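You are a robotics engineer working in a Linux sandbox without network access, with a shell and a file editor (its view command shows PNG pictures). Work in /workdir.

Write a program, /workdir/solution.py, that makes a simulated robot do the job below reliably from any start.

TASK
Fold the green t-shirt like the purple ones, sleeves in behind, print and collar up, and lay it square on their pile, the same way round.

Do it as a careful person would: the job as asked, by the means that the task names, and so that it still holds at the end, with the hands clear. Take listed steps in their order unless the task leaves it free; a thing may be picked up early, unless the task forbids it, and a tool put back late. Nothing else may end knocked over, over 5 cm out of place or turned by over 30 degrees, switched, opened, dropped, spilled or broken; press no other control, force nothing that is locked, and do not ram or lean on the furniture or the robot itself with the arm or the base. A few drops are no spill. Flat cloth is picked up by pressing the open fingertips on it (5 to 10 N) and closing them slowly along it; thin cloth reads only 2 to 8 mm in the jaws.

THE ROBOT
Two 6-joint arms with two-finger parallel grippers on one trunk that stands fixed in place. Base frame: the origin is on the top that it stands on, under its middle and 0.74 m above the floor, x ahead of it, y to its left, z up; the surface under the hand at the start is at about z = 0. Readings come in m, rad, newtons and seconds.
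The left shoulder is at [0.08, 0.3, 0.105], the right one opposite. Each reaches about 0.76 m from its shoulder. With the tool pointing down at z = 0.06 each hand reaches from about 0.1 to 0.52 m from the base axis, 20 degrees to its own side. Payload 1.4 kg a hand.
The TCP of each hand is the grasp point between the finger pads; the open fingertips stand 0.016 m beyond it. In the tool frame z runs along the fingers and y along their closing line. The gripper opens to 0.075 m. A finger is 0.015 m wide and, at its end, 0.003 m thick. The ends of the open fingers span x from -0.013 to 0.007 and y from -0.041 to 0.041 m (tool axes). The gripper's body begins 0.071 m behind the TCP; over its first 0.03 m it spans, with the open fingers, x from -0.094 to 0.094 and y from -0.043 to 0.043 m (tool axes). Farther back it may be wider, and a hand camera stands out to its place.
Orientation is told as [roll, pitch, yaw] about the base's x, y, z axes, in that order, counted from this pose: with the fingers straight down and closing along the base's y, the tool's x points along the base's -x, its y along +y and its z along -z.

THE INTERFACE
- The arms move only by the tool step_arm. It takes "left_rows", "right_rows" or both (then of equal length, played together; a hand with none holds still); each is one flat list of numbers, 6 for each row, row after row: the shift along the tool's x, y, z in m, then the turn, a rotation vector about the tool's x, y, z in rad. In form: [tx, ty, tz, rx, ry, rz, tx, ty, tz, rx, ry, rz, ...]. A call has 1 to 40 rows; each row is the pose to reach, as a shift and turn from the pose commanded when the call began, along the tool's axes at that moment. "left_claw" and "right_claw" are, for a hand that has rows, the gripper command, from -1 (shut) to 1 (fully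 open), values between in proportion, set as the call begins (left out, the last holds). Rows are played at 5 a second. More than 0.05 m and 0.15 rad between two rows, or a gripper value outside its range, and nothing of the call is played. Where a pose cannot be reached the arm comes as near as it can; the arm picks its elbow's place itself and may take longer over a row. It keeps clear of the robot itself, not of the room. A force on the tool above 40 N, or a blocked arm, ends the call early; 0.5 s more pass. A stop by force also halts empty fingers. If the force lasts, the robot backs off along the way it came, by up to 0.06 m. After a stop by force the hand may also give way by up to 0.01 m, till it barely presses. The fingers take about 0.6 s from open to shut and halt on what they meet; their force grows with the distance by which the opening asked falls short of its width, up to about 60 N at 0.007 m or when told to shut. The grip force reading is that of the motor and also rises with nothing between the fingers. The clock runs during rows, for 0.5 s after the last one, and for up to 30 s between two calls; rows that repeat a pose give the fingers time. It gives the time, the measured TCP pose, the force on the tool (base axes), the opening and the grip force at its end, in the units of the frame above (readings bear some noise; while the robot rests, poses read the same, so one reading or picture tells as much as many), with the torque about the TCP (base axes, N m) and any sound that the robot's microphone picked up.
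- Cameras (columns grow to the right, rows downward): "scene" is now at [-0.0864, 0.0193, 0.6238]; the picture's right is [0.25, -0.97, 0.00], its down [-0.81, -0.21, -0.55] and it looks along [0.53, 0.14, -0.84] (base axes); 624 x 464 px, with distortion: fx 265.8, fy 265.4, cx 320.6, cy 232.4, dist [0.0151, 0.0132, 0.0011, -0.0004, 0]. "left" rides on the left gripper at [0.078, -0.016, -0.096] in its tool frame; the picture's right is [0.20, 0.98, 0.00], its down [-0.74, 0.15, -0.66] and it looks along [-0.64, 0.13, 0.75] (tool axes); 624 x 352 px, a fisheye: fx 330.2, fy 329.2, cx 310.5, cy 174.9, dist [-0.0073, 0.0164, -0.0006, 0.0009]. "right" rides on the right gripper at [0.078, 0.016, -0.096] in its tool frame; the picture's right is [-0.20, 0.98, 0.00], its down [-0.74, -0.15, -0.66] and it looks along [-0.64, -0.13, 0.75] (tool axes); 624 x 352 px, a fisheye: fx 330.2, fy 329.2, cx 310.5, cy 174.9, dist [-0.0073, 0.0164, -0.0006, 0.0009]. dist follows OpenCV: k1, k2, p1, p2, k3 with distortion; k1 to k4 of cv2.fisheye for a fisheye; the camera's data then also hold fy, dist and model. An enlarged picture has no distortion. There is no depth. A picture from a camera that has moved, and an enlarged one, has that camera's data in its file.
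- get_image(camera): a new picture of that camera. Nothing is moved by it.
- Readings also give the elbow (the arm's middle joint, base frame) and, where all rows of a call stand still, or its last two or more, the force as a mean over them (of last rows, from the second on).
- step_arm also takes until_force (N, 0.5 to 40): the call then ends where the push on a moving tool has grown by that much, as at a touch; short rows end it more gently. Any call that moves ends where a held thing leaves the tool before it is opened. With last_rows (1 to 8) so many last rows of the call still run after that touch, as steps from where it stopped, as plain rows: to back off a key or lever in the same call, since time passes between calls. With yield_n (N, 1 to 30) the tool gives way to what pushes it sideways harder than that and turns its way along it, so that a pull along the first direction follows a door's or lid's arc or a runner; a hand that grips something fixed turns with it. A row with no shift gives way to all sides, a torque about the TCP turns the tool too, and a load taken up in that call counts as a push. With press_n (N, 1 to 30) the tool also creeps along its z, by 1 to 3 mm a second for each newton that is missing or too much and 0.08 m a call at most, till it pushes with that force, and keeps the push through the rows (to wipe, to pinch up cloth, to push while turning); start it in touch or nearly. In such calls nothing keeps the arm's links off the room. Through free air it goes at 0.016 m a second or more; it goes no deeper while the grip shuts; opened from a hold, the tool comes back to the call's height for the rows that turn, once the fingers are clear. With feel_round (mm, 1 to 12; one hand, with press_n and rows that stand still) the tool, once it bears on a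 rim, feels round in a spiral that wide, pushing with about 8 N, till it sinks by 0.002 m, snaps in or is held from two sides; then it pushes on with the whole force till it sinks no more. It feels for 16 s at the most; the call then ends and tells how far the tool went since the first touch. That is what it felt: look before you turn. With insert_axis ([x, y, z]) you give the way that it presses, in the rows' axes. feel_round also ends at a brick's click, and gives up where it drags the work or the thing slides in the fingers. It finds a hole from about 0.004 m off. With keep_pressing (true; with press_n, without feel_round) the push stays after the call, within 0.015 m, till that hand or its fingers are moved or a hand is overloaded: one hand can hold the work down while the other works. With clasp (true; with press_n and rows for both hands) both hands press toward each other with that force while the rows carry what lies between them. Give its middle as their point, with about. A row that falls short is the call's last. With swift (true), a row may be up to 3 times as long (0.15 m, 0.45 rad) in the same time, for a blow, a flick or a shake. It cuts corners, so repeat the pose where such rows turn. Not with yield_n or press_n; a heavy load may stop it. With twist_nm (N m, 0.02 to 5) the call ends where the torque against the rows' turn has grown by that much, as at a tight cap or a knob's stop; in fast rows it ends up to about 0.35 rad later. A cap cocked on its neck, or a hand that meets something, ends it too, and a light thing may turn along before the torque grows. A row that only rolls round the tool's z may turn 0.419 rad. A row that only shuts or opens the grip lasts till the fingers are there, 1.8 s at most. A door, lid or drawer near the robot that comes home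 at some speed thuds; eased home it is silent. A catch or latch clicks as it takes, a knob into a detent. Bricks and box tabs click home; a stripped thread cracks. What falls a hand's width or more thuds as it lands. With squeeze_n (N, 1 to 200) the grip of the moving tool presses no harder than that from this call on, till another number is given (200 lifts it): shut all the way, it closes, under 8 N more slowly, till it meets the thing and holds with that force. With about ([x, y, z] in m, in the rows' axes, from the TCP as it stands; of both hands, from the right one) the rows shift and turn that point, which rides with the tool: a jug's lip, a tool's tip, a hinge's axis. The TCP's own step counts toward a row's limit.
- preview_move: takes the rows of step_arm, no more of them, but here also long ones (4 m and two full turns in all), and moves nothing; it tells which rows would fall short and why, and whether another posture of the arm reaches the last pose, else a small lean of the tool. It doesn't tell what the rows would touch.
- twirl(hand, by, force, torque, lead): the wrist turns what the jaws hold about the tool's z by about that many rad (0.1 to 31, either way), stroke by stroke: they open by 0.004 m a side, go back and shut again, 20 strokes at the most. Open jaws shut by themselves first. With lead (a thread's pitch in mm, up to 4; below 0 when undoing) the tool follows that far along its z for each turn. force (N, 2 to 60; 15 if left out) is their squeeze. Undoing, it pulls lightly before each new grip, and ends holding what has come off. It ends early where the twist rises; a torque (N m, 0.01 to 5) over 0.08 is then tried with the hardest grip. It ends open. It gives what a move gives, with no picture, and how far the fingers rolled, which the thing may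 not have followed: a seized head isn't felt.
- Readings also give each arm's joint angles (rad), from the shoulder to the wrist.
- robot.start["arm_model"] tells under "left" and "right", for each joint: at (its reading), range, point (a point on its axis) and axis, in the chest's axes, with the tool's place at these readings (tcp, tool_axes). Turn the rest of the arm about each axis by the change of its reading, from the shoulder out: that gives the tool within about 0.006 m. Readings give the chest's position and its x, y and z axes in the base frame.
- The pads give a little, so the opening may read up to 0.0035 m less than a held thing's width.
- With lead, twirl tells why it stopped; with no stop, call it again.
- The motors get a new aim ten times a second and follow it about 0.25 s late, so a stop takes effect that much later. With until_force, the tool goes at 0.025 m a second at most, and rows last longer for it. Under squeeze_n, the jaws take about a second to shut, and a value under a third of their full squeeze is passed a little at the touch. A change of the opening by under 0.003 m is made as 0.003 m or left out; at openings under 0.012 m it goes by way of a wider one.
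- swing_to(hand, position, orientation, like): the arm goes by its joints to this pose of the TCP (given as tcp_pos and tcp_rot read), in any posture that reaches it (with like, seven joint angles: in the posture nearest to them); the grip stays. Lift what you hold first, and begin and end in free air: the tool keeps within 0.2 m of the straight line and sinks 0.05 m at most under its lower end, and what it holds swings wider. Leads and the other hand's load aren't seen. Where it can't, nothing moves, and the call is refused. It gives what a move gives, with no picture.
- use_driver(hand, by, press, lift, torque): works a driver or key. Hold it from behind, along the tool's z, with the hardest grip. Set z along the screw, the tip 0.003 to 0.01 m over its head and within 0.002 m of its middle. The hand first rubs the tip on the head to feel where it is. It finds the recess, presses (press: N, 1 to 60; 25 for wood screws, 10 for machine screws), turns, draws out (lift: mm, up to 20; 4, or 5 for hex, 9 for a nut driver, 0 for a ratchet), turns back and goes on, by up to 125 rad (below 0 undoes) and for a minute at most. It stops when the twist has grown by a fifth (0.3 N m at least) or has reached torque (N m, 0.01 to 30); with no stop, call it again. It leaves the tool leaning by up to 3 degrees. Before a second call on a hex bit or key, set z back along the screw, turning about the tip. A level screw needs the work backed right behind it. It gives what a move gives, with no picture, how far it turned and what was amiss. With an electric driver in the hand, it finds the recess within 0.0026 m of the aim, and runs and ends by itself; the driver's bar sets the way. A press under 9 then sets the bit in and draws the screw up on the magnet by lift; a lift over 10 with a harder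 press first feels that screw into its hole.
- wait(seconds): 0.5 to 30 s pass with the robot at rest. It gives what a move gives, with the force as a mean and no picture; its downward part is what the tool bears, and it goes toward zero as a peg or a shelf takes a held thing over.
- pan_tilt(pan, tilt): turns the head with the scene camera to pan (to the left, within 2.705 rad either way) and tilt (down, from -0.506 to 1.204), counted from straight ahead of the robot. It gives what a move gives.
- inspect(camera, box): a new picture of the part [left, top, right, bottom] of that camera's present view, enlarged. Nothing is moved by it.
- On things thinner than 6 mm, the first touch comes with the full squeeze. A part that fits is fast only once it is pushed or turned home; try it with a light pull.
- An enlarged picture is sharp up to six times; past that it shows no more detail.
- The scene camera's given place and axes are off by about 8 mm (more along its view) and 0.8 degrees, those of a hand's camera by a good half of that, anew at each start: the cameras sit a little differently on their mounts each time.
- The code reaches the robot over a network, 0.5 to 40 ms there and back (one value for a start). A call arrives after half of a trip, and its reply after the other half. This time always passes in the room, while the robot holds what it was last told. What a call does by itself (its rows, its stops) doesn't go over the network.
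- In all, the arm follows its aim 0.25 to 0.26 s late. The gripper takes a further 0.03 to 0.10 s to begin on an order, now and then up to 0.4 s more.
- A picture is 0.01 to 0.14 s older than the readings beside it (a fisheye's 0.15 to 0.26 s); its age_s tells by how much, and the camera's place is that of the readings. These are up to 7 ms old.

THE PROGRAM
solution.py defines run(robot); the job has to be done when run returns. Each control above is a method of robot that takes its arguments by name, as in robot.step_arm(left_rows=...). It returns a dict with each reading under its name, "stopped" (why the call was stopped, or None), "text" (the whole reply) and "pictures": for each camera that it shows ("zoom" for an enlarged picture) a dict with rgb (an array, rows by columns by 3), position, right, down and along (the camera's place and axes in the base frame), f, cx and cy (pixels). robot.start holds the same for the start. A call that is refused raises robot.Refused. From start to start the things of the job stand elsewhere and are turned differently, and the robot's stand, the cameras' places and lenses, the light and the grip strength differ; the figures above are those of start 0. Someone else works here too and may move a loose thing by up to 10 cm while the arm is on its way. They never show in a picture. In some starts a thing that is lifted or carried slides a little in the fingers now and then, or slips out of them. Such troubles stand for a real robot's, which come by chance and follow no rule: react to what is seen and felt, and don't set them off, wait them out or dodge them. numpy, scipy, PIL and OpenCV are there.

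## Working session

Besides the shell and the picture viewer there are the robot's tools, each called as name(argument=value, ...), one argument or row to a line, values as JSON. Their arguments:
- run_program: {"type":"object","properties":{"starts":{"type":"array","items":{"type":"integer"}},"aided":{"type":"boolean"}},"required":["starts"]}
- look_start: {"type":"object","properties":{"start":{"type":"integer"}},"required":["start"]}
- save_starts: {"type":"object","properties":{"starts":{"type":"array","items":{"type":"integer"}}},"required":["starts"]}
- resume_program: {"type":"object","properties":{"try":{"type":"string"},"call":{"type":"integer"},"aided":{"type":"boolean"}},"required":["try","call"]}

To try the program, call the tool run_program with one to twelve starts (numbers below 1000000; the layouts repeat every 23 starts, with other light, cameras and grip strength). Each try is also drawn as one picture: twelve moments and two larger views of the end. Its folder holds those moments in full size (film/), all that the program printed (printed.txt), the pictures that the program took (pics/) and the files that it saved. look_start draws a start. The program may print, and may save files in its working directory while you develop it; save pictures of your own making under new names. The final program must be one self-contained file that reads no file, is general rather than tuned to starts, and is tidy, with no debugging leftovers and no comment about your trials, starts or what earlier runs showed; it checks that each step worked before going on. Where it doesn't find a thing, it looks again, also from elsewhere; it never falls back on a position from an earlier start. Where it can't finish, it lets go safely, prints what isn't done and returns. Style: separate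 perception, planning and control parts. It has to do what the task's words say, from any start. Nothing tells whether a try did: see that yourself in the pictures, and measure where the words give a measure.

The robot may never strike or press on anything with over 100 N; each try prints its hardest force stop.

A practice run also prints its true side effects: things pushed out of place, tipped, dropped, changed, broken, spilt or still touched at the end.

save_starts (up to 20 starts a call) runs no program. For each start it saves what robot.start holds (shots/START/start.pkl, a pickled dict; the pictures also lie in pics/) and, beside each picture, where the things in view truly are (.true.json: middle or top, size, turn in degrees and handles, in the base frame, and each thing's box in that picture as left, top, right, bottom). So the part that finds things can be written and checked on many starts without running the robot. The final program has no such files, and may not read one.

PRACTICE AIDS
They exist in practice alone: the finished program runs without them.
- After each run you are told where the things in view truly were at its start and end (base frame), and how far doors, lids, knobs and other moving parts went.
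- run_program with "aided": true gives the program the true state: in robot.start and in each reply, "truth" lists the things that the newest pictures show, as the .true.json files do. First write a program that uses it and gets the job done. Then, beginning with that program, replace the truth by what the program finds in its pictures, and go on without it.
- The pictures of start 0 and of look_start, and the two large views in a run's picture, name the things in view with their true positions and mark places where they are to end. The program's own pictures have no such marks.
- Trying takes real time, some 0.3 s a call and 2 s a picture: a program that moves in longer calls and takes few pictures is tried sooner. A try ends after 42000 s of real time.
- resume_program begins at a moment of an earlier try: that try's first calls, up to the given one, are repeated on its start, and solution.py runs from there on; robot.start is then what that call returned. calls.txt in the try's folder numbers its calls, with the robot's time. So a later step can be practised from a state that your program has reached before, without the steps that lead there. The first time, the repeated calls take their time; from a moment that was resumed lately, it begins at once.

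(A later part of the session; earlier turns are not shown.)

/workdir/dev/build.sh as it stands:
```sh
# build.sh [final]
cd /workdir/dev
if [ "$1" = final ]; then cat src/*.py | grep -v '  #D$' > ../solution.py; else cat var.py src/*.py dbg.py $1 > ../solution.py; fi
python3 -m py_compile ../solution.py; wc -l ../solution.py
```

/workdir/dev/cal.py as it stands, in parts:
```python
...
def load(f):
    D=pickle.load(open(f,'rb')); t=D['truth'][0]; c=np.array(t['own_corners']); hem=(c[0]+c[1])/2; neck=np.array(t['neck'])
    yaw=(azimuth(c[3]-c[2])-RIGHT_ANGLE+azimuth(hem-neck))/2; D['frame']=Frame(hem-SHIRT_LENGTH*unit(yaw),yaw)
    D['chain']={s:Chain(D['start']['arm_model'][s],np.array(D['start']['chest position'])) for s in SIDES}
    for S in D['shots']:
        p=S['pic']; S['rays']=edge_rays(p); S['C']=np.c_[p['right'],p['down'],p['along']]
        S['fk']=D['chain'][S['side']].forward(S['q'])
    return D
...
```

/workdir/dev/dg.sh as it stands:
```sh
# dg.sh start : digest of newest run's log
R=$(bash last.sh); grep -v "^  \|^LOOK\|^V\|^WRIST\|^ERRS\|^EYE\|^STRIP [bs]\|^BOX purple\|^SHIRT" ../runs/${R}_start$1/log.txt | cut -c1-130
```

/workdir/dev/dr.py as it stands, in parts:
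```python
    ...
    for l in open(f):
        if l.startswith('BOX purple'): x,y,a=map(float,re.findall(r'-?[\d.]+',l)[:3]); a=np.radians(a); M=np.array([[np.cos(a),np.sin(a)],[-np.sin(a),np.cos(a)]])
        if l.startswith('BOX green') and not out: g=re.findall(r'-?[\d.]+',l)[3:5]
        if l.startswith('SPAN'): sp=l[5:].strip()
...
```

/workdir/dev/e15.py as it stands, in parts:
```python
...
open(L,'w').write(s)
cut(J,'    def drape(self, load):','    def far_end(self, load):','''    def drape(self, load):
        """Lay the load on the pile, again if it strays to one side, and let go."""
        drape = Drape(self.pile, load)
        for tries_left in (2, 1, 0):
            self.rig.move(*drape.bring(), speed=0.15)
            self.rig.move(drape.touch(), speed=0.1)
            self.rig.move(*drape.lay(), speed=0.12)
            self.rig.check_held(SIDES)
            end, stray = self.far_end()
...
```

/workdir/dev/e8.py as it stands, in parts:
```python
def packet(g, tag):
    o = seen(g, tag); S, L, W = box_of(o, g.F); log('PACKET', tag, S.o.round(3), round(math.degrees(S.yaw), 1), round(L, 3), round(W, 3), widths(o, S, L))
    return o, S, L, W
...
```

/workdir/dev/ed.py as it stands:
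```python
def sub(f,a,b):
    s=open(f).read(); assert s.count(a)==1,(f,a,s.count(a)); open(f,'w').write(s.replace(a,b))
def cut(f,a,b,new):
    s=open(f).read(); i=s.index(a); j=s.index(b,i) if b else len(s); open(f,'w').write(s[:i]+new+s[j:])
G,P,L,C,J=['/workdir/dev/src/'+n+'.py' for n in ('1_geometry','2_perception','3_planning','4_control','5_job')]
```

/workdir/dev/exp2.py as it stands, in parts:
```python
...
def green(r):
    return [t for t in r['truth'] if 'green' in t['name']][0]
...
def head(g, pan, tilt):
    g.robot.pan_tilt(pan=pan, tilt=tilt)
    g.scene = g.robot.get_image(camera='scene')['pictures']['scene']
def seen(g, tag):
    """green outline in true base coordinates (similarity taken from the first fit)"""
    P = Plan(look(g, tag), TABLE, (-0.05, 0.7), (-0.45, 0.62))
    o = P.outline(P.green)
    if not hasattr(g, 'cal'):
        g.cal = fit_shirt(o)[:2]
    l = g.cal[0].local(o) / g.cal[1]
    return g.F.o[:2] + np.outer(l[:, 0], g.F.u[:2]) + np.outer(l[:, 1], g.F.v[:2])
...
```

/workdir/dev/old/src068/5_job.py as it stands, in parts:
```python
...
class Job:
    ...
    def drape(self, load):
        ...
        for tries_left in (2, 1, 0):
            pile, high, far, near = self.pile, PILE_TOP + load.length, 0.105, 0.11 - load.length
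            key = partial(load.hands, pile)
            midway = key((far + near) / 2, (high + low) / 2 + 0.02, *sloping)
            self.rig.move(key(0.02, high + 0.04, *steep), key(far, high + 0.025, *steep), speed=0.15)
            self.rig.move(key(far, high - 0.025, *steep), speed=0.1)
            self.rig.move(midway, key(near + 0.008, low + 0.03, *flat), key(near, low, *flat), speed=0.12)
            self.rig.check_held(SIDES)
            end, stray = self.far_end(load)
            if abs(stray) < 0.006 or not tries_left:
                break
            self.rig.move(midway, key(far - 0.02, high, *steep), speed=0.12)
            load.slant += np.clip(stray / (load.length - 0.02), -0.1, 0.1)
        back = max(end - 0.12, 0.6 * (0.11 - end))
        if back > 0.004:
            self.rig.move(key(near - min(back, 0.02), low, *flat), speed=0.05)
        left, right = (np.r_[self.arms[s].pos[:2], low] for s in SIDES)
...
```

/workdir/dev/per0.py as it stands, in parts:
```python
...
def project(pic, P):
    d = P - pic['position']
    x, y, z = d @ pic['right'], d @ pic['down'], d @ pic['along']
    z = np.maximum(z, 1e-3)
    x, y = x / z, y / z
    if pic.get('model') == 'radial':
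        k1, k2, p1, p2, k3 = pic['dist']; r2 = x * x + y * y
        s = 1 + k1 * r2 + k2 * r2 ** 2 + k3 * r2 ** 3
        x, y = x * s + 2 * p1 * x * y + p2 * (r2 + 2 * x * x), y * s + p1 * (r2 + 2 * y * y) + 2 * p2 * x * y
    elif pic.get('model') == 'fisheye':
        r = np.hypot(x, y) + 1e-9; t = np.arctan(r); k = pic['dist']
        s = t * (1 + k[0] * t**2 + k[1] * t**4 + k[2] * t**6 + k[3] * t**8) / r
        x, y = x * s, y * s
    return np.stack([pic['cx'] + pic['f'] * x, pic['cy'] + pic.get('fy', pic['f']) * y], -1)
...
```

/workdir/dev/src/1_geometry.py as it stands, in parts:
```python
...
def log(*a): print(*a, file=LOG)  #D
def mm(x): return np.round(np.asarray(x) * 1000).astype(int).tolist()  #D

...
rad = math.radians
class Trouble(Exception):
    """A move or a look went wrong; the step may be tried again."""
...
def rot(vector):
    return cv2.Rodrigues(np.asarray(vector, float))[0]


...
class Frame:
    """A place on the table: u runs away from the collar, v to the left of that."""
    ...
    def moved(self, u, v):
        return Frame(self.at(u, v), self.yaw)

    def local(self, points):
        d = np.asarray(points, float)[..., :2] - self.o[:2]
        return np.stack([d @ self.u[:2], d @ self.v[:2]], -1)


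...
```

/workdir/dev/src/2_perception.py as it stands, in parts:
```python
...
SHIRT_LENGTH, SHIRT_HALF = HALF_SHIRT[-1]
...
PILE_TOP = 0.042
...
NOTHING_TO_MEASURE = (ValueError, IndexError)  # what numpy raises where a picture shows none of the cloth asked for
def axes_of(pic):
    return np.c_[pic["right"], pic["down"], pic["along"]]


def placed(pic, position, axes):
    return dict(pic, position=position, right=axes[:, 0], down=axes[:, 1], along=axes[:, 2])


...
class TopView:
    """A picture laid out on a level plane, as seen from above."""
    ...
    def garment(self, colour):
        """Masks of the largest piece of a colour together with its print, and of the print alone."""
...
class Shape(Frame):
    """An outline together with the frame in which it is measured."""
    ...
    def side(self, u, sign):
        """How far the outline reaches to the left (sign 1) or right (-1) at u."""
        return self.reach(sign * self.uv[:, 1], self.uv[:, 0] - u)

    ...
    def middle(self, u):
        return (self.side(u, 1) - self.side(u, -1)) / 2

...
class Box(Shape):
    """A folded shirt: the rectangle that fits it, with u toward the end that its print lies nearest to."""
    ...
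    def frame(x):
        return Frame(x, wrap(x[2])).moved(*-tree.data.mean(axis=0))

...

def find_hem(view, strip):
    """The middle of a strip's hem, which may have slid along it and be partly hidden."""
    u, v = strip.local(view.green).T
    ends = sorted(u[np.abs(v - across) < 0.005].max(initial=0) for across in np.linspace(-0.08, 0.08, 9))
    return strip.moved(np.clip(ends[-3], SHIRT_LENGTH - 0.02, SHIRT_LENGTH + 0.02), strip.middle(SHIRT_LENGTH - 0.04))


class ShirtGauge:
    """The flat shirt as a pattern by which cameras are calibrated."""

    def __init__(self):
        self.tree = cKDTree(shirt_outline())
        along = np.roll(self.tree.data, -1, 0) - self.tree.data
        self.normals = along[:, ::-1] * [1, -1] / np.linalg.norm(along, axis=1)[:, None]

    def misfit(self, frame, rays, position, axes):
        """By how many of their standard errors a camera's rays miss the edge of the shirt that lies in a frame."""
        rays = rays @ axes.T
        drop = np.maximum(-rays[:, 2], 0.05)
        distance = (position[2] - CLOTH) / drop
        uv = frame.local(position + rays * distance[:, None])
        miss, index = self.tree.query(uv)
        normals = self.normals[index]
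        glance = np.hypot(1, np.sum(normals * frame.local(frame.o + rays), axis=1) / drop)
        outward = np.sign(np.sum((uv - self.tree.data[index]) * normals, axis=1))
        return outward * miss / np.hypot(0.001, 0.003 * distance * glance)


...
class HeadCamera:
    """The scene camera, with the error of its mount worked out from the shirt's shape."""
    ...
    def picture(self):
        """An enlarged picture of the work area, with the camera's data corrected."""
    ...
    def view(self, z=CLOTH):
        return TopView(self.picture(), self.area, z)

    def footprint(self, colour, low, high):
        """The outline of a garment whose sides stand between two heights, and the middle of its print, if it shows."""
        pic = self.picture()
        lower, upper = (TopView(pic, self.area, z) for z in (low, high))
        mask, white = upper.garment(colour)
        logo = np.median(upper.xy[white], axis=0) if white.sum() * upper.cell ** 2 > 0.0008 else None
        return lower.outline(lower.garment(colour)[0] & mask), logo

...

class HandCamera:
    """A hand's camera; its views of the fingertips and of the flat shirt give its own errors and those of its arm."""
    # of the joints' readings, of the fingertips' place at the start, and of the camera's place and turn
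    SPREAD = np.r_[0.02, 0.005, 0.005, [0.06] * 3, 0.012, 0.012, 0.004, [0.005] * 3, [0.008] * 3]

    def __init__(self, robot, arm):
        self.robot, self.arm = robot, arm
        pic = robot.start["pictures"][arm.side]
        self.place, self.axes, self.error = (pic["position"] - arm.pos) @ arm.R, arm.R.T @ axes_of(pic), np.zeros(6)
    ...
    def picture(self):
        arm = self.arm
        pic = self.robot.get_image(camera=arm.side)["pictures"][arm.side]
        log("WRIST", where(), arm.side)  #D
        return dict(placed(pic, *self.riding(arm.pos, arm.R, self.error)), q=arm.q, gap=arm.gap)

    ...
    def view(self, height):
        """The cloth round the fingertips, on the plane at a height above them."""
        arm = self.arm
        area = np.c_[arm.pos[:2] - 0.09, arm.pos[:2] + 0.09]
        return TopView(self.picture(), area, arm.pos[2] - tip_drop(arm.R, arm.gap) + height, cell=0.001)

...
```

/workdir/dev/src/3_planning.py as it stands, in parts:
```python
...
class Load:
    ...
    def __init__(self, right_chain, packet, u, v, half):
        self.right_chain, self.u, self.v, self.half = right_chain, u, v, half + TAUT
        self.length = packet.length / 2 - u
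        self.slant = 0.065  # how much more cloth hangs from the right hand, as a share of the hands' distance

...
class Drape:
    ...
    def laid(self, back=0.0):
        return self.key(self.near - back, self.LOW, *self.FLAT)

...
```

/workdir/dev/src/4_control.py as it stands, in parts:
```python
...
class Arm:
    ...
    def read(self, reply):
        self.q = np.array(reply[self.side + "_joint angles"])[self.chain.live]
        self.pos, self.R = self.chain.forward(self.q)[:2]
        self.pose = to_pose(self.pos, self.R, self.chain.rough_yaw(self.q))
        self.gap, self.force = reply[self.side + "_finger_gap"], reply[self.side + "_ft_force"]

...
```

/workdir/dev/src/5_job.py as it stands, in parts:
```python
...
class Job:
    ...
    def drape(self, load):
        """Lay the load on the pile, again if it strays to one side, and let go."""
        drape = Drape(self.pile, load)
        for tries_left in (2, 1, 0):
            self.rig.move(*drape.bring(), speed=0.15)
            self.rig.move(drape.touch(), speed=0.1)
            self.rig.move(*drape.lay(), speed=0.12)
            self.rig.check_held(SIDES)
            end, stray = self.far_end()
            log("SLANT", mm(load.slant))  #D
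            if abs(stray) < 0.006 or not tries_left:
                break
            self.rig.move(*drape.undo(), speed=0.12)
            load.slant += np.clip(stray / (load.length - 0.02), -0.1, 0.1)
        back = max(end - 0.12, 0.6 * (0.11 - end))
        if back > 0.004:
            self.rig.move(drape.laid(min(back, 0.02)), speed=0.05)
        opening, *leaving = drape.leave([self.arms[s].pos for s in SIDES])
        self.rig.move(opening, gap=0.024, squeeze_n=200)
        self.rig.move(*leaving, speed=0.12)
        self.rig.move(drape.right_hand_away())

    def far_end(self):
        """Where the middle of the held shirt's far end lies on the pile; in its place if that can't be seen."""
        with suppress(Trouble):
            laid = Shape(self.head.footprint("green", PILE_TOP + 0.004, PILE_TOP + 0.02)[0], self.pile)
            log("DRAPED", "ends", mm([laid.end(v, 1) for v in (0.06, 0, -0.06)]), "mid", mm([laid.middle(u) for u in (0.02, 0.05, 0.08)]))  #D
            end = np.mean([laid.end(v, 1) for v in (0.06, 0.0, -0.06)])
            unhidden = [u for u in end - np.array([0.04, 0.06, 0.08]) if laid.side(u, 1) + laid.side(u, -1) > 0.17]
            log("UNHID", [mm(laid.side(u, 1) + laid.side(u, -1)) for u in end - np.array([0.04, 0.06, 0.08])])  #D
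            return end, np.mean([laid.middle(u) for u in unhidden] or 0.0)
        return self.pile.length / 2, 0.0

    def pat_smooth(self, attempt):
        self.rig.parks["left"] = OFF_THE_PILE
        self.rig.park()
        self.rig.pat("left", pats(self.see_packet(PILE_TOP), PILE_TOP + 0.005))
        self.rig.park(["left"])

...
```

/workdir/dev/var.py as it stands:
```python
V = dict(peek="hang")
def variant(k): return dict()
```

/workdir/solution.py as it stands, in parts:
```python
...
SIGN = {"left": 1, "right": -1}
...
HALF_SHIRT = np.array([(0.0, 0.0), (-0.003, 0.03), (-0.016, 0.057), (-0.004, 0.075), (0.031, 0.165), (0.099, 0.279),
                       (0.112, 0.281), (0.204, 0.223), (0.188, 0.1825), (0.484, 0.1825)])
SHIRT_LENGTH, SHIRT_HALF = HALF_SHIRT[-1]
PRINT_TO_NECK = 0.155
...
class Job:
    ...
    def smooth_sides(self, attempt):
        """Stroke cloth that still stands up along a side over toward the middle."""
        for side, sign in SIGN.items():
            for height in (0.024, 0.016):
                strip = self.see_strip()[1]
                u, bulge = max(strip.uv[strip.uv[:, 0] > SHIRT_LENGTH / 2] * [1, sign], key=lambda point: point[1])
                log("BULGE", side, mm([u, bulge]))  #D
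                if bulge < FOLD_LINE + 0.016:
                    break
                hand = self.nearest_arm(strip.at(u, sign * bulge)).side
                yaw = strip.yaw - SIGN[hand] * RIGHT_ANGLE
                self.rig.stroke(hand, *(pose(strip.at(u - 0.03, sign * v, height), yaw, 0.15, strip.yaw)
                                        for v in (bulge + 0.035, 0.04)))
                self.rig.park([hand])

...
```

View /workdir/pics/m.png

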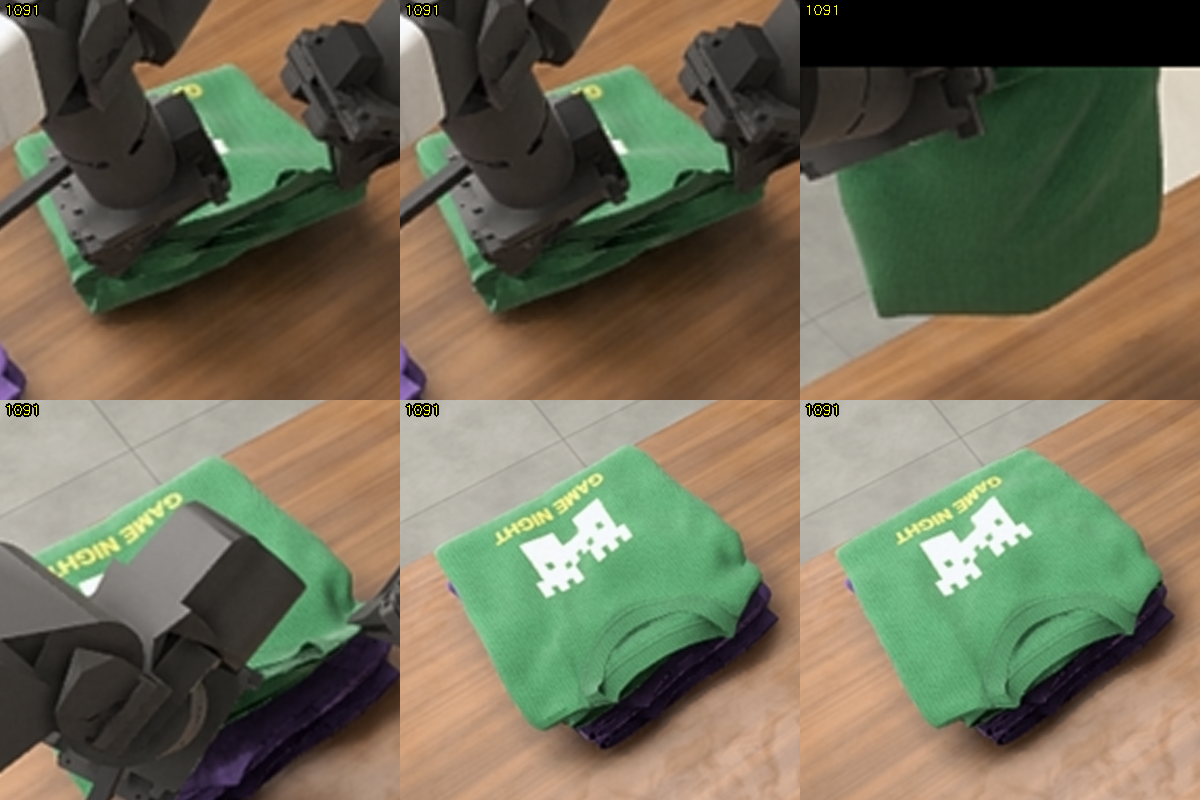

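```bash
cd /workdir/dev; cat > e16.py <<'EOF'
from ed import *
sub(P,'''class ShirtGauge:''','''def find_far_end(laid, width):
    """The middle of the far end of a packet of known width, of which a hand may hide one side."""
    u, v = laid.uv.T
    end = np.median(u[(u > u.max() - 0.04) & (np.abs(v) < 0.07)])
    left, right = (np.mean([laid.side(end - back, sign) for back in (0.04, 0.06, 0.08)]) for sign in (1, -1))
    log("DRAPED", mm([end, left, right, width]))  #D
    hidden = width - left - right
    return end, (left - right + (hidden > 0.025) * math.copysign(hidden, right - left)) / 2


class ShirtGauge:''')
cut(J,'    def far_end(self):','    def pat_smooth','''    def far_end(self, load):
        """Where the middle of the held shirt's far end lies on the pile; in its place if that can't be seen."""
        with suppress(Trouble):
            outline = self.head.footprint("green", PILE_TOP + 0.004, PILE_TOP + 0.02)[0]
            return find_far_end(Shape(outline, self.pile), load.width)
        return self.pile.length / 2, 0.0

''')
sub(J,'self.far_end()','self.far_end(load)')
sub(L,'''        self.length = packet.length / 2 - u
''','''        self.length, self.width = packet.length / 2 - u, packet.width
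''')
EOF
python3 e16.py; bash build.sh; cat tv.py; cat fin.py; ls ../runs/068_start1091/pics | tail -20
```

```text
1436 ../solution.py
"""top views: tv.py cols z x0,x1,y0,y1 scale run/starts:tag,tag (last picture with that LOOK tag; tag#n for the nth)"""
import sys,glob,os
from per0 import *
cols=int(sys.argv[1]); z=float(sys.argv[2]); x0,x1,y0,y1=map(float,sys.argv[3].split(',')); res=0.001/float(sys.argv[4]); ims=[]
for a in sys.argv[5:]:
    run,_,sel=a.partition(':'); r,_,sts=run.partition('/')
    ds=sorted(glob.glob('/workdir/runs/%s_*'%r),key=lambda d:(len(d),d))
    if sts: ds=[x for s in sts.split(',') for x in ds if x.split('start')[-1]==s]
    for d in ds:
        fs=sorted(glob.glob(d+'/pics/*zoom.png')); tags=[l[5:].split(' own')[0].strip() for l in open(d+'/log.txt') if l.startswith('LOOK')]
        for x in sel.split(','):
            x,_,n=x.partition('#'); m=[f for f,t in zip(fs,tags) if t==x]
            try: f=m[int(n or -1)]
            except IndexError: continue
            im=top(load(f),z,x1,x0,y1,y0,res)[...,::-1].copy()
            im=np.clip(im+1.0*(im.astype(float)-cv2.GaussianBlur(im,(0,0),5)),0,255).astype(np.uint8)
            for gx in np.arange(-1,1,0.1):
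                for gy in np.arange(-1,1,0.1): cv2.circle(im,(int((y1-gy)/res),int((x1-gx)/res)),1,(255,255,255),-1)
            t=d.split('start')[-1]+' '+x
            cv2.putText(im,t,(4,14),0,0.45,(0,0,0),3); cv2.putText(im,t,(4,14),0,0.45,(0,255,255),1); ims.append(im)
while len(ims)%cols: ims.append(np.zeros_like(ims[0]))
cv2.imwrite('/workdir/pics/m.png',np.vstack([np.hstack(ims[i:i+cols]) for i in range(0,len(ims),cols)]))
"""fin.py cols px run[/starts] ... : last zoom picture of each run, cropped round the green cloth (works without log)"""
import sys,glob,cv2,numpy as np
cols,W=int(sys.argv[1]),int(sys.argv[2]); ims=[]
for a in sys.argv[3:]:
    a,_,n=a.partition('#')
    r,_,sts=a.partition('/')
    ds=sorted(glob.glob('/workdir/runs/%s_*'%r),key=lambda d:(len(d),d))
    if sts: ds=[x for s in sts.split(',') for x in ds if x.split('start')[-1]==s]
    for d in ds:
      for k in (n or '-1').split(','):
        f=sorted(glob.glob(d+'/pics/*zoom.png'))[int(k)]; im=cv2.imread(f); x=cv2.GaussianBlur(im,(0,0),1).astype(float); s=x.sum(2)+15
        m=((x[...,1]-x[...,2])/s>0.07)&((x[...,1]-x[...,0])/s>0.03)
        c=max(cv2.findContours(m.astype('u1'),0,1)[0],key=cv2.contourArea); bx,by,w,h=cv2.boundingRect(c); R=0.62*max(w,h)
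        M=np.array([[W/2/R,0,W/2-(bx+w/2)*W/2/R],[0,W/2/R,W/2-(by+h/2+0.04*h)*W/2/R]])
        o=cv2.warpAffine(im,M,(W,W),flags=cv2.INTER_CUBIC)
        t=d.split('start')[-1]; cv2.putText(o,t,(4,14),0,0.45,(0,0,0),3); cv2.putText(o,t,(4,14),0,0.45,(0,255,255),1); ims.append(o)
while len(ims)%cols: ims.append(np.zeros_like(ims[0]))
cv2.imwrite('/workdir/pics/m.png',np.vstack([np.hstack(ims[i:i+cols]) for i in range(0,len(ims),cols)]))
269_right.json
269_right.png
280_left.json
280_left.png
285_zoom.json
285_zoom.png
286_zoom.json
286_zoom.png
289_zoom.json
289_zoom.png
293_zoom.json
293_zoom.png
299_zoom.json
299_zoom.png
327_zoom.json
327_zoom.png
330_left.json
330_left.png
331_left.json
331_left.png
```

```bash
cd /workdir/dev; cat per0.py | head -30; cat > x6.py <<'EOF'
import sys,glob,json,re,ast,numpy as np,cv2,math
src="".join(l for f in sorted(glob.glob('src/*.py')) for l in open(f) if not l.rstrip('\n').endswith('  #D'))
exec(src)
from per0 import load
for d in sorted(glob.glob('../runs/06[5-9]_*'))+sorted(glob.glob('../runs/055_*')):
    try: L=open(d+'/log.txt').read().split('\n')
    except OSError: continue
    eye=[l for l in L if l.startswith('EYE')]
    if not eye: continue
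    e=np.array(ast.literal_eval(eye[-1][4:]))
    fs=sorted(glob.glob(d+'/pics/*zoom.png')); tags=[l[5:].split(' own')[0].strip() for l in L if l.startswith('LOOK')]
    if 'pat_smooth' not in tags: continue
    b=[l for l in L if l.startswith('BOX purple')][-1]; n=list(map(float,re.findall(r'-?[\d.]+',b)))
    pile=Frame(np.array(n[:2])/1000,rad(n[2]))
    i=max(k for k,l in enumerate(L) if l.startswith('HEMV'))
    g=[l for l in L[:i] if l.startswith('BOX green')][-1]; w=float(re.findall(r'-?[\d.]+',g)[4])/1000
    h=max(k for k,t in enumerate(tags) if t=='hang')
    out=[]
    for k in range(h+1,tags.index('pat_smooth')+1):
        pic=load(fs[k]); pic={k_:(np.array(v) if isinstance(v,list) else v) for k_,v in pic.items()}
        pic=placed(pic,pic['position']+e[:3],rot(e[3:])@axes_of(pic))
        H=HeadCamera.__new__(HeadCamera); H.area=np.c_[pile.o[:2]-0.25,pile.o[:2]+0.25]; H.picture=lambda:pic
        try:
            laid=Shape(H.footprint('green',PILE_TOP+0.004,PILE_TOP+0.02)[0],pile); r=find_far_end(laid,w)
            out.append((np.round(np.array(r)*1000).astype(int).tolist(),[round(1000*laid.side(r[0]-0.06,s)) for s in (1,-1)]))
        except Trouble as t: out.append(t)
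    print(d[8:],round(w*1000),*out)
EOF
python3 x6.py
```

```text
import cv2, numpy as np, pickle, json
def project(pic, P):
    d = P - pic['position']
    x, y, z = d @ pic['right'], d @ pic['down'], d @ pic['along']
    z = np.maximum(z, 1e-3)
    x, y = x / z, y / z
    if pic.get('model') == 'radial':
        k1, k2, p1, p2, k3 = pic['dist']; r2 = x * x + y * y
        s = 1 + k1 * r2 + k2 * r2 ** 2 + k3 * r2 ** 3
        x, y = x * s + 2 * p1 * x * y + p2 * (r2 + 2 * x * x), y * s + p1 * (r2 + 2 * y * y) + 2 * p2 * x * y
    elif pic.get('model') == 'fisheye':
        r = np.hypot(x, y) + 1e-9; t = np.arctan(r); k = pic['dist']
        s = t * (1 + k[0] * t**2 + k[1] * t**4 + k[2] * t**6 + k[3] * t**8) / r
        x, y = x * s, y * s
    return np.stack([pic['cx'] + pic['f'] * x, pic['cy'] + pic.get('fy', pic['f']) * y], -1)
def top(pic, z=0.002, x0=0.7, x1=-0.05, y0=0.6, y1=-0.45, res=0.001):
    X, Y = np.meshgrid(np.arange(x0, x1, -res), np.arange(y0, y1, -res), indexing='ij')
    uv = project(pic, np.stack([X, Y, np.full_like(X, z)], -1)).astype(np.float32)
    return cv2.remap(pic['rgb'], uv[..., 0], uv[..., 1], cv2.INTER_CUBIC)
def load(f):
    p = json.load(open(f[:-4] + '.json')); p = {k: np.array(v) if isinstance(v, list) else v for k, v in p.items()}
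    p['rgb'] = cv2.imread(f)[..., ::-1].copy(); return p
065_start1026 209 ([109, -20], [85, 125]) ([109, 0], [103, 110]) ([108, -3], [102, 110])
065_start1029 212 ([111, -2], [103, 110]) ([110, -2], [103, 110])
065_start1045 205 ([105, -6], [-68, 108]) ([115, 6], [45, 96]) ([122, 19], [37, 84]) ([120, 23], [129, 84])
065_start1068 208 the shirt has not the shape that it should have ([105, 6], [108, 95])
068_start1030 205 ([123, 11], [119, 98]) ([124, 6], [115, 104]) ([125, 3], [112, 107]) ([124, 2], [111, 107])
068_start1091 207 ([112, -9], [33, 112]) ([116, -7], [97, 111])
055_start1023 202 ([121, -8], [93, 110]) ([124, 0], [103, 103]) ([120, 0], [104, 104])
055_start1024 208 ([114, -15], [84, 117]) ([120, -1], [110, 107]) ([119, 1], [109, 107])
055_start1025 204 ([112, -7], [99, 114]) ([113, -1], [107, 110]) ([112, -3], [105, 112])
055_start1027 204 ([116, -7], [105, 119]) ([113, -4], [109, 118]) ([112, -6], [109, 122])
055_start1028 204 ([123, 3], [107, 100]) ([121, 2], [106, 102])
numpy/_core/fromnumeric.py:3860: RuntimeWarning: Mean of empty slice.
  return _methods._mean(a, axis=axis, dtype=dtype,
numpy/_core/_methods.py:144: RuntimeWarning: invalid value encountered in scalar divide
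  ret = ret.dtype.type(ret / rcount)
```

```bash
cd /workdir/dev; python3 - <<'EOF'
from ed import *
sub(P,'''    u, v = laid.uv.T
    end = np.median(u[(u > u.max() - 0.04) & (np.abs(v) < 0.07)])
''','''    u = laid.uv[np.abs(laid.uv[:, 1]) < 0.07, 0]
    end = np.median(u[u > u.max() - 0.04])
''')
sub(J,'''        with suppress(Trouble):
            outline = self.head.footprint''','''        with suppress(Trouble, *NOTHING_TO_MEASURE):
            outline = self.head.footprint''')
EOF
python3 x6.py | head -7; head -5 ov.py; python3 tv.py 3 0.06 0.18,0.58,-0.15,0.25 1 068/1091:lay_on_pile,pat_smooth,check_result 065/1068:lay_on_pile,pat_smooth,check_result
```

```text
065_start1026 209 ([109, -20], [85, 125]) ([109, 0], [103, 110]) ([108, -3], [102, 110])
065_start1029 212 ([111, -2], [103, 110]) ([110, -2], [103, 110])
065_start1045 205 ([105, -6], [-68, 108]) ([115, 6], [45, 96]) ([122, 19], [37, 84]) ([120, 23], [129, 84])
065_start1068 208 the shirt has not the shape that it should have ([105, 6], [108, 95])
068_start1030 205 ([123, 11], [119, 98]) ([124, 6], [115, 104]) ([125, 3], [112, 107]) ([124, 2], [111, 107])
068_start1091 207 ([112, -9], [33, 112]) ([116, -7], [97, 111])
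055_start1023 202 ([121, -8], [93, 110]) ([124, 0], [103, 103]) ([120, 0], [104, 104])
"""overhead results in the pile's frame: ov.py cols run[/starts] [px]"""
import sys,glob,pickle,os
os.chdir('/tmp'); exec(open('/workdir/dev/src/1_geometry.py').read()); exec(open('/workdir/dev/src/2_perception.py').read())
cols=int(sys.argv[1]); r,_,sts=sys.argv[2].partition('/'); W=int(sys.argv[3]) if len(sys.argv)>3 else 211; ims=[]
ds=sorted(glob.glob('/workdir/runs/%s_*'%r),key=lambda d:(len(d),d))
```

View /workdir/pics/m.png

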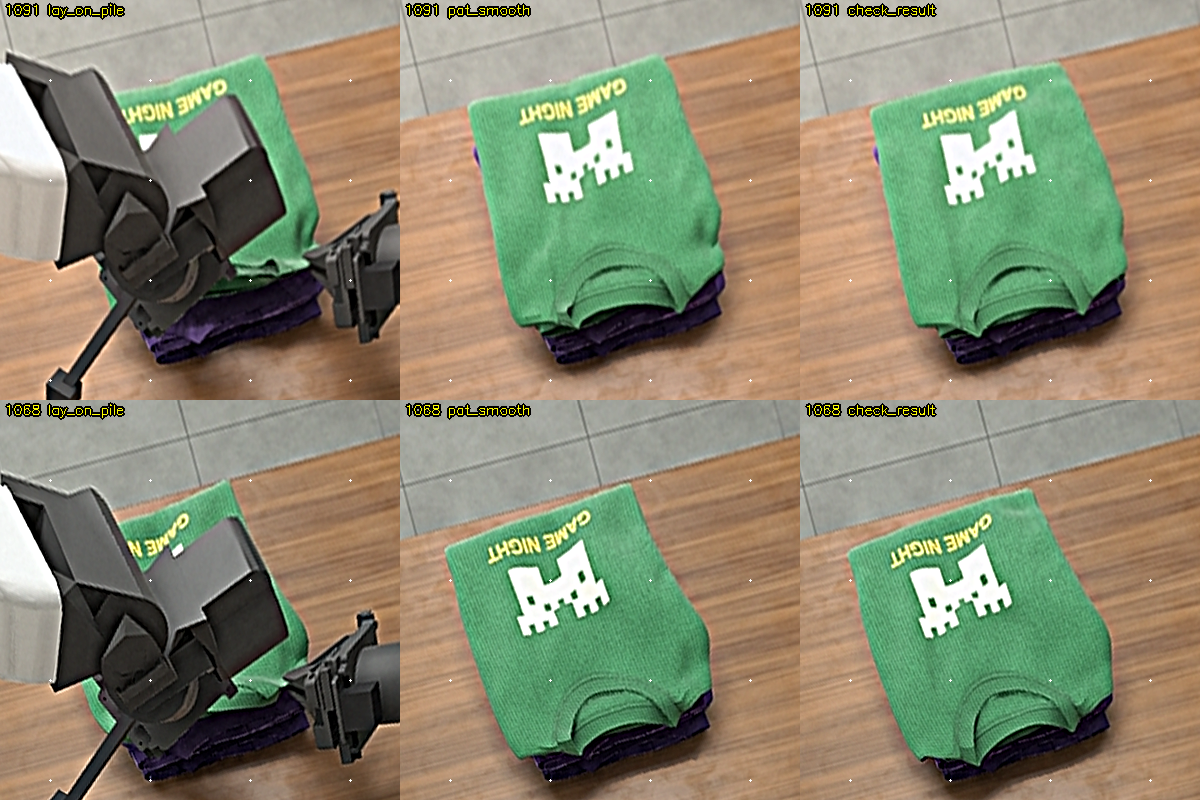

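```bash
cd /workdir/dev; python3 - <<'EOF'
from ed import *
cut(P,'def find_hem(view, strip):','class ShirtGauge:','''def ends_of(points, frame):
    """How far a set of points reaches along u at several places across a packet's width, least first."""
    u, v = frame.local(points).T
    return np.sort([u[np.abs(v - across) < 0.005].max(initial=0) for across in np.linspace(-0.08, 0.08, 9)])


def find_hem(view, strip):
    """The middle of a strip's hem, which may have slid along it and be partly hidden."""
    end = np.clip(ends_of(view.green, strip)[-3], SHIRT_LENGTH - 0.02, SHIRT_LENGTH + 0.02)
    return strip.moved(end, strip.middle(SHIRT_LENGTH - 0.04))


def find_far_end(green, pile, width):
    """Where the middle of a packet's far end lies on the pile; a hand may hide one of its sides."""
    ends, laid = ends_of(green, pile), Shape(green, pile)
    end = np.median(ends[ends > ends[-1] - 0.03])
    if end < pile.length / 4:
        raise Trouble("the shirt's far end doesn't show")
    left, right = (np.median([laid.side(end - back, sign) for back in (0.04, 0.06, 0.08)]) for sign in (1, -1))
    log("DRAPED", mm([end, left, right, width]))  #D
    hidden = width - left - right
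    return end, (left - right + (hidden > 0.025) * math.copysign(hidden, right - left)) / 2


''')
sub(P,'''    def footprint(self, colour, low, high):''','''    def green(self, low, high):
        """The places that look green at both of two heights."""
        pic = self.picture()
        lower, upper = (TopView(pic, self.area, z) for z in (low, high))
        return lower.xy[lower.masks["green"] & upper.masks["green"]]

    def footprint(self, colour, low, high):''')
sub(J,'''            outline = self.head.footprint("green", PILE_TOP + 0.004, PILE_TOP + 0.02)[0]
            return find_far_end(Shape(outline, self.pile), load.width)
''','''            return find_far_end(self.head.green(PILE_TOP + 0.004, PILE_TOP + 0.02), self.pile, load.width)
''')
sub(J,'with suppress(Trouble, *NOTHING_TO_MEASURE):','with suppress(Trouble):')
sub('x6.py',"laid=Shape(H.footprint('green',PILE_TOP+0.004,PILE_TOP+0.02)[0],pile); r=find_far_end(laid,w)","gr=H.green(PILE_TOP+0.004,PILE_TOP+0.02); laid=Shape(gr,pile); r=find_far_end(gr,pile,w)")
EOF
python3 x6.py
```

```text
Traceback (most recent call last):
  File "/workdir/dev/x6.py", line 24, in <module>
    gr=H.green(PILE_TOP+0.004,PILE_TOP+0.02); laid=Shape(gr,pile); r=find_far_end(gr,pile,w)
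                                                                     ~~~~~~~~~~~~^^^^^^^^^^^
  File "<string>", line 416, in find_far_end
AttributeError: 'Frame' object has no attribute 'length'
```

```bash
cd /workdir/dev; python3 - <<'EOF'
from ed import *
cut(P,'    def green(self, low, high):','class HandCamera:','''    def views(self, *heights):
        pic = self.picture()
        return [TopView(pic, self.area, z) for z in heights]

    def green(self, low, high):
        """The places that green cloth covers, if its sides stand between two heights."""
        lower, upper = self.views(low, high)
        return lower.xy[lower.masks["green"] & upper.masks["green"]]

    def box(self, colour, low, high):
        """A folded shirt whose sides stand between two heights."""
        lower, upper = self.views(low, high)
        mask, white = upper.garment(colour)
        if white.sum() * upper.cell ** 2 < 0.0008:
            raise Trouble(f"the {colour} shirt's print doesn't show")
        box = Box(lower.outline(lower.garment(colour)[0] & mask), np.median(upper.xy[white], axis=0))
        log("BOX", colour, mm(box.o[:2]), "yaw %.1f" % math.degrees(box.yaw), mm(box.size), "out", mm(box.sticks_out), "logo", mm(box.logo))  #D
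        return box


''')
sub('x6.py',"rad(n[2]))","rad(n[2])); pile.length=0.232")
EOF
python3 x6.py
```

```text
065_start1026 209 ([111, -20], [85, 124]) ([110, -3], [103, 110]) ([109, -3], [102, 110])
065_start1029 212 ([112, -3], [102, 110]) ([111, -2], [103, 110])
065_start1045 205 ([111, -5], [-68, 107]) ([118, 7], [5, 95]) ([122, 18], [34, 84]) ([117, 22], [129, 85])
065_start1068 208 the shirt has not the shape that it should have ([104, 6], [108, 95])
068_start1030 205 ([124, 11], [119, 98]) ([124, 5], [115, 104]) ([126, 3], [112, 106]) ([124, 2], [112, 107])
068_start1091 207 ([114, -8], [-81, 112]) ([116, -7], [97, 111])
055_start1023 202 ([113, -9], [93, 111]) ([113, -3], [100, 106]) ([111, -1], [103, 106])
055_start1024 208 ([111, -18], [82, 117]) ([121, 2], [110, 107]) ([118, 1], [109, 107])
055_start1025 204 ([112, -7], [99, 114]) ([114, -1], [107, 110]) ([114, -2], [106, 110])
055_start1027 204 ([115, -7], [105, 120]) ([114, -5], [109, 118]) ([112, -7], [109, 122])
055_start1028 204 ([124, 3], [107, 100]) ([122, 2], [106, 102])
```

```bash
cd /workdir/dev; sed -e "s#^for d in .*#for d in glob.glob('../runs/055_*102[34]'):#" -e "s#r=find_far_end(gr,pile,w)#r=find_far_end(gr,pile,w); print([round(1000*laid.end(v,1)) for v in np.linspace(-.08,.08,9)])#" x6.py > x7.py; python3 x7.py;  python3 tv.py 2 0.06 0.2,0.6,0.2,0.65 1 055/1023:lay_on_pile,check_result; grep RESULT ../runs/055_*1023/log.txt
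```

```text
[117, 113, 109, 105, 99, 99, 114, 120, 124]
[127, 122, 116, 108, 99, 102, 107, 113, 118]
[125, 122, 116, 111, 103, 100, 102, 110, 113]
055_start1023 202 ([113, -9], [93, 111]) ([113, -3], [100, 106]) ([111, -1], [103, 106])
[118, 116, 117, 116, 110, 111, 110, 110, 110]
[138, 128, 122, 120, 117, 109, 107, 106, 104]
[135, 126, 121, 118, 105, 101, 106, 106, 104]
055_start1024 208 ([111, -18], [82, 117]) ([121, 2], [110, 107]) ([118, 1], [109, 107])
RESULT [0, -2] 2.1 [231, 211] off 9 out 9
```

View /workdir/pics/m.png

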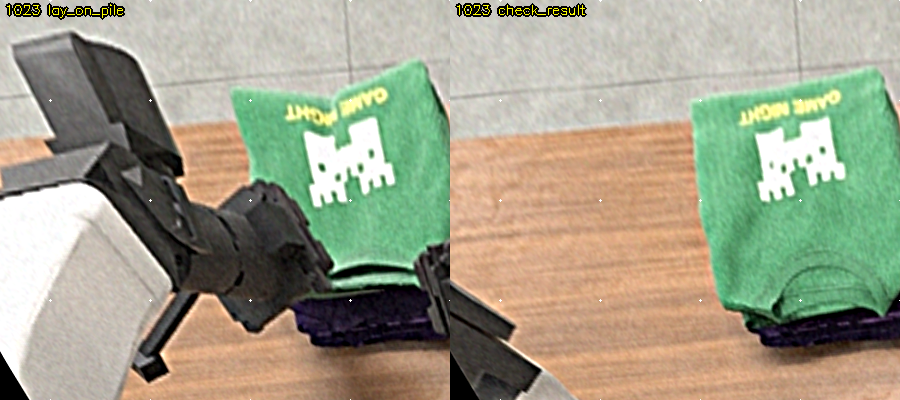

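```bash
cd /workdir/dev; bash build.sh final; awk 'length>120 {print FNR": "length}' ../solution.py; python3 - <<'EOF'
import ast,re,collections,builtins
s=open('/workdir/solution.py').read(); t=ast.parse(s)
words=collections.Counter()
for n in ast.walk(t):
    if isinstance(n,ast.Name) and isinstance(n.ctx,ast.Load): words[n.id]+=1
    if isinstance(n,ast.Attribute) and isinstance(n.ctx,ast.Load): words[n.attr]+=1
defined=set(dir(builtins))
for n in ast.walk(t):
    if isinstance(n,(ast.FunctionDef,ast.ClassDef)):
        defined.add(n.name)
        if not words[n.name] and n.name not in('run','__init__'): print('unused def',n.name)
    if isinstance(n,ast.Name) and isinstance(n.ctx,ast.Store):
        defined.add(n.id)
        if not words[n.id] and n.id!='_': print('unused name',n.id)
    if isinstance(n,ast.Attribute) and isinstance(n.ctx,ast.Store) and not words[n.attr]: print('unused attr',n.attr)
    if isinstance(n,ast.arg): defined.add(n.arg)
    if isinstance(n,ast.alias):
        defined.add(n.asname or n.name)
        if not words[n.asname or n.name]: print('unused import',n.name)
    if isinstance(n,ast.FunctionDef):
        used={x.id for x in ast.walk(n) if isinstance(x,ast.Name) and isinstance(x.ctx,ast.Load)}
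        for a in [a.arg for a in n.args.args]+[x.id for x in ast.walk(n) if isinstance(x,ast.Name) and isinstance(x.ctx,ast.Store)]:
            if a not in used and a not in('self','_'): print('unused local',n.name,a)
print('undefined',{n.id for n in ast.walk(t) if isinstance(n,ast.Name)}-defined)
EOF
grep -n "log(\|truth\|open(\|#D" ../solution.py; md5sum ../solution.py; cp ../solution.py old/final069.py; cp -r src old/src069
```

```text
1371 ../solution.py
unused local smooth_sides attempt
unused local smooth_sides side
unused local bring_in_reach attempt
unused local turn_round attempt
unused local pat_smooth attempt
unused local check_result attempt
unused name SHIRT_HALF
undefined set()
546:        light = [cv2.GaussianBlur(np.log(np.sum(pic["rgb"], axis=2) + 20.0), (0, 0), 1.0) for pic in pics]
32f5f002108fd62f686d85fc11f0e1c6  ../solution.py
```

```bash
cd /workdir/dev; python3 - <<'EOF'
from ed import *
sub(P,'SHIRT_LENGTH, SHIRT_HALF = HALF_SHIRT[-1]','SHIRT_LENGTH = HALF_SHIRT[-1, 0]')
sub(J,'''        for side, sign in SIGN.items():
            for height in (0.024''','''        for sign in (1, -1):
            for height in (0.024''')
sub(J,'log("BULGE", side,','log("BULGE", sign,')
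EOF
bash build.sh final; md5sum ../solution.py; cp ../solution.py old/final069.py; cp src/* old/src069/; python3 -c "
for s in range(2001,2024): print(s,s%23,end='; ')"
```

```text
1371 ../solution.py
78f8b7959843952875eb39eb3664e4fb  ../solution.py
2001 0; 2002 1; 2003 2; 2004 3; 2005 4; 2006 5; 2007 6; 2008 7; 2009 8; 2010 9; 2011 10; 2012 11; 2013 12; 2014 13; 2015 14; 2016 15; 2017 16; 2018 17; 2019 18; 2020 19; 2021 20; 2022 21; 2023 22; 
```

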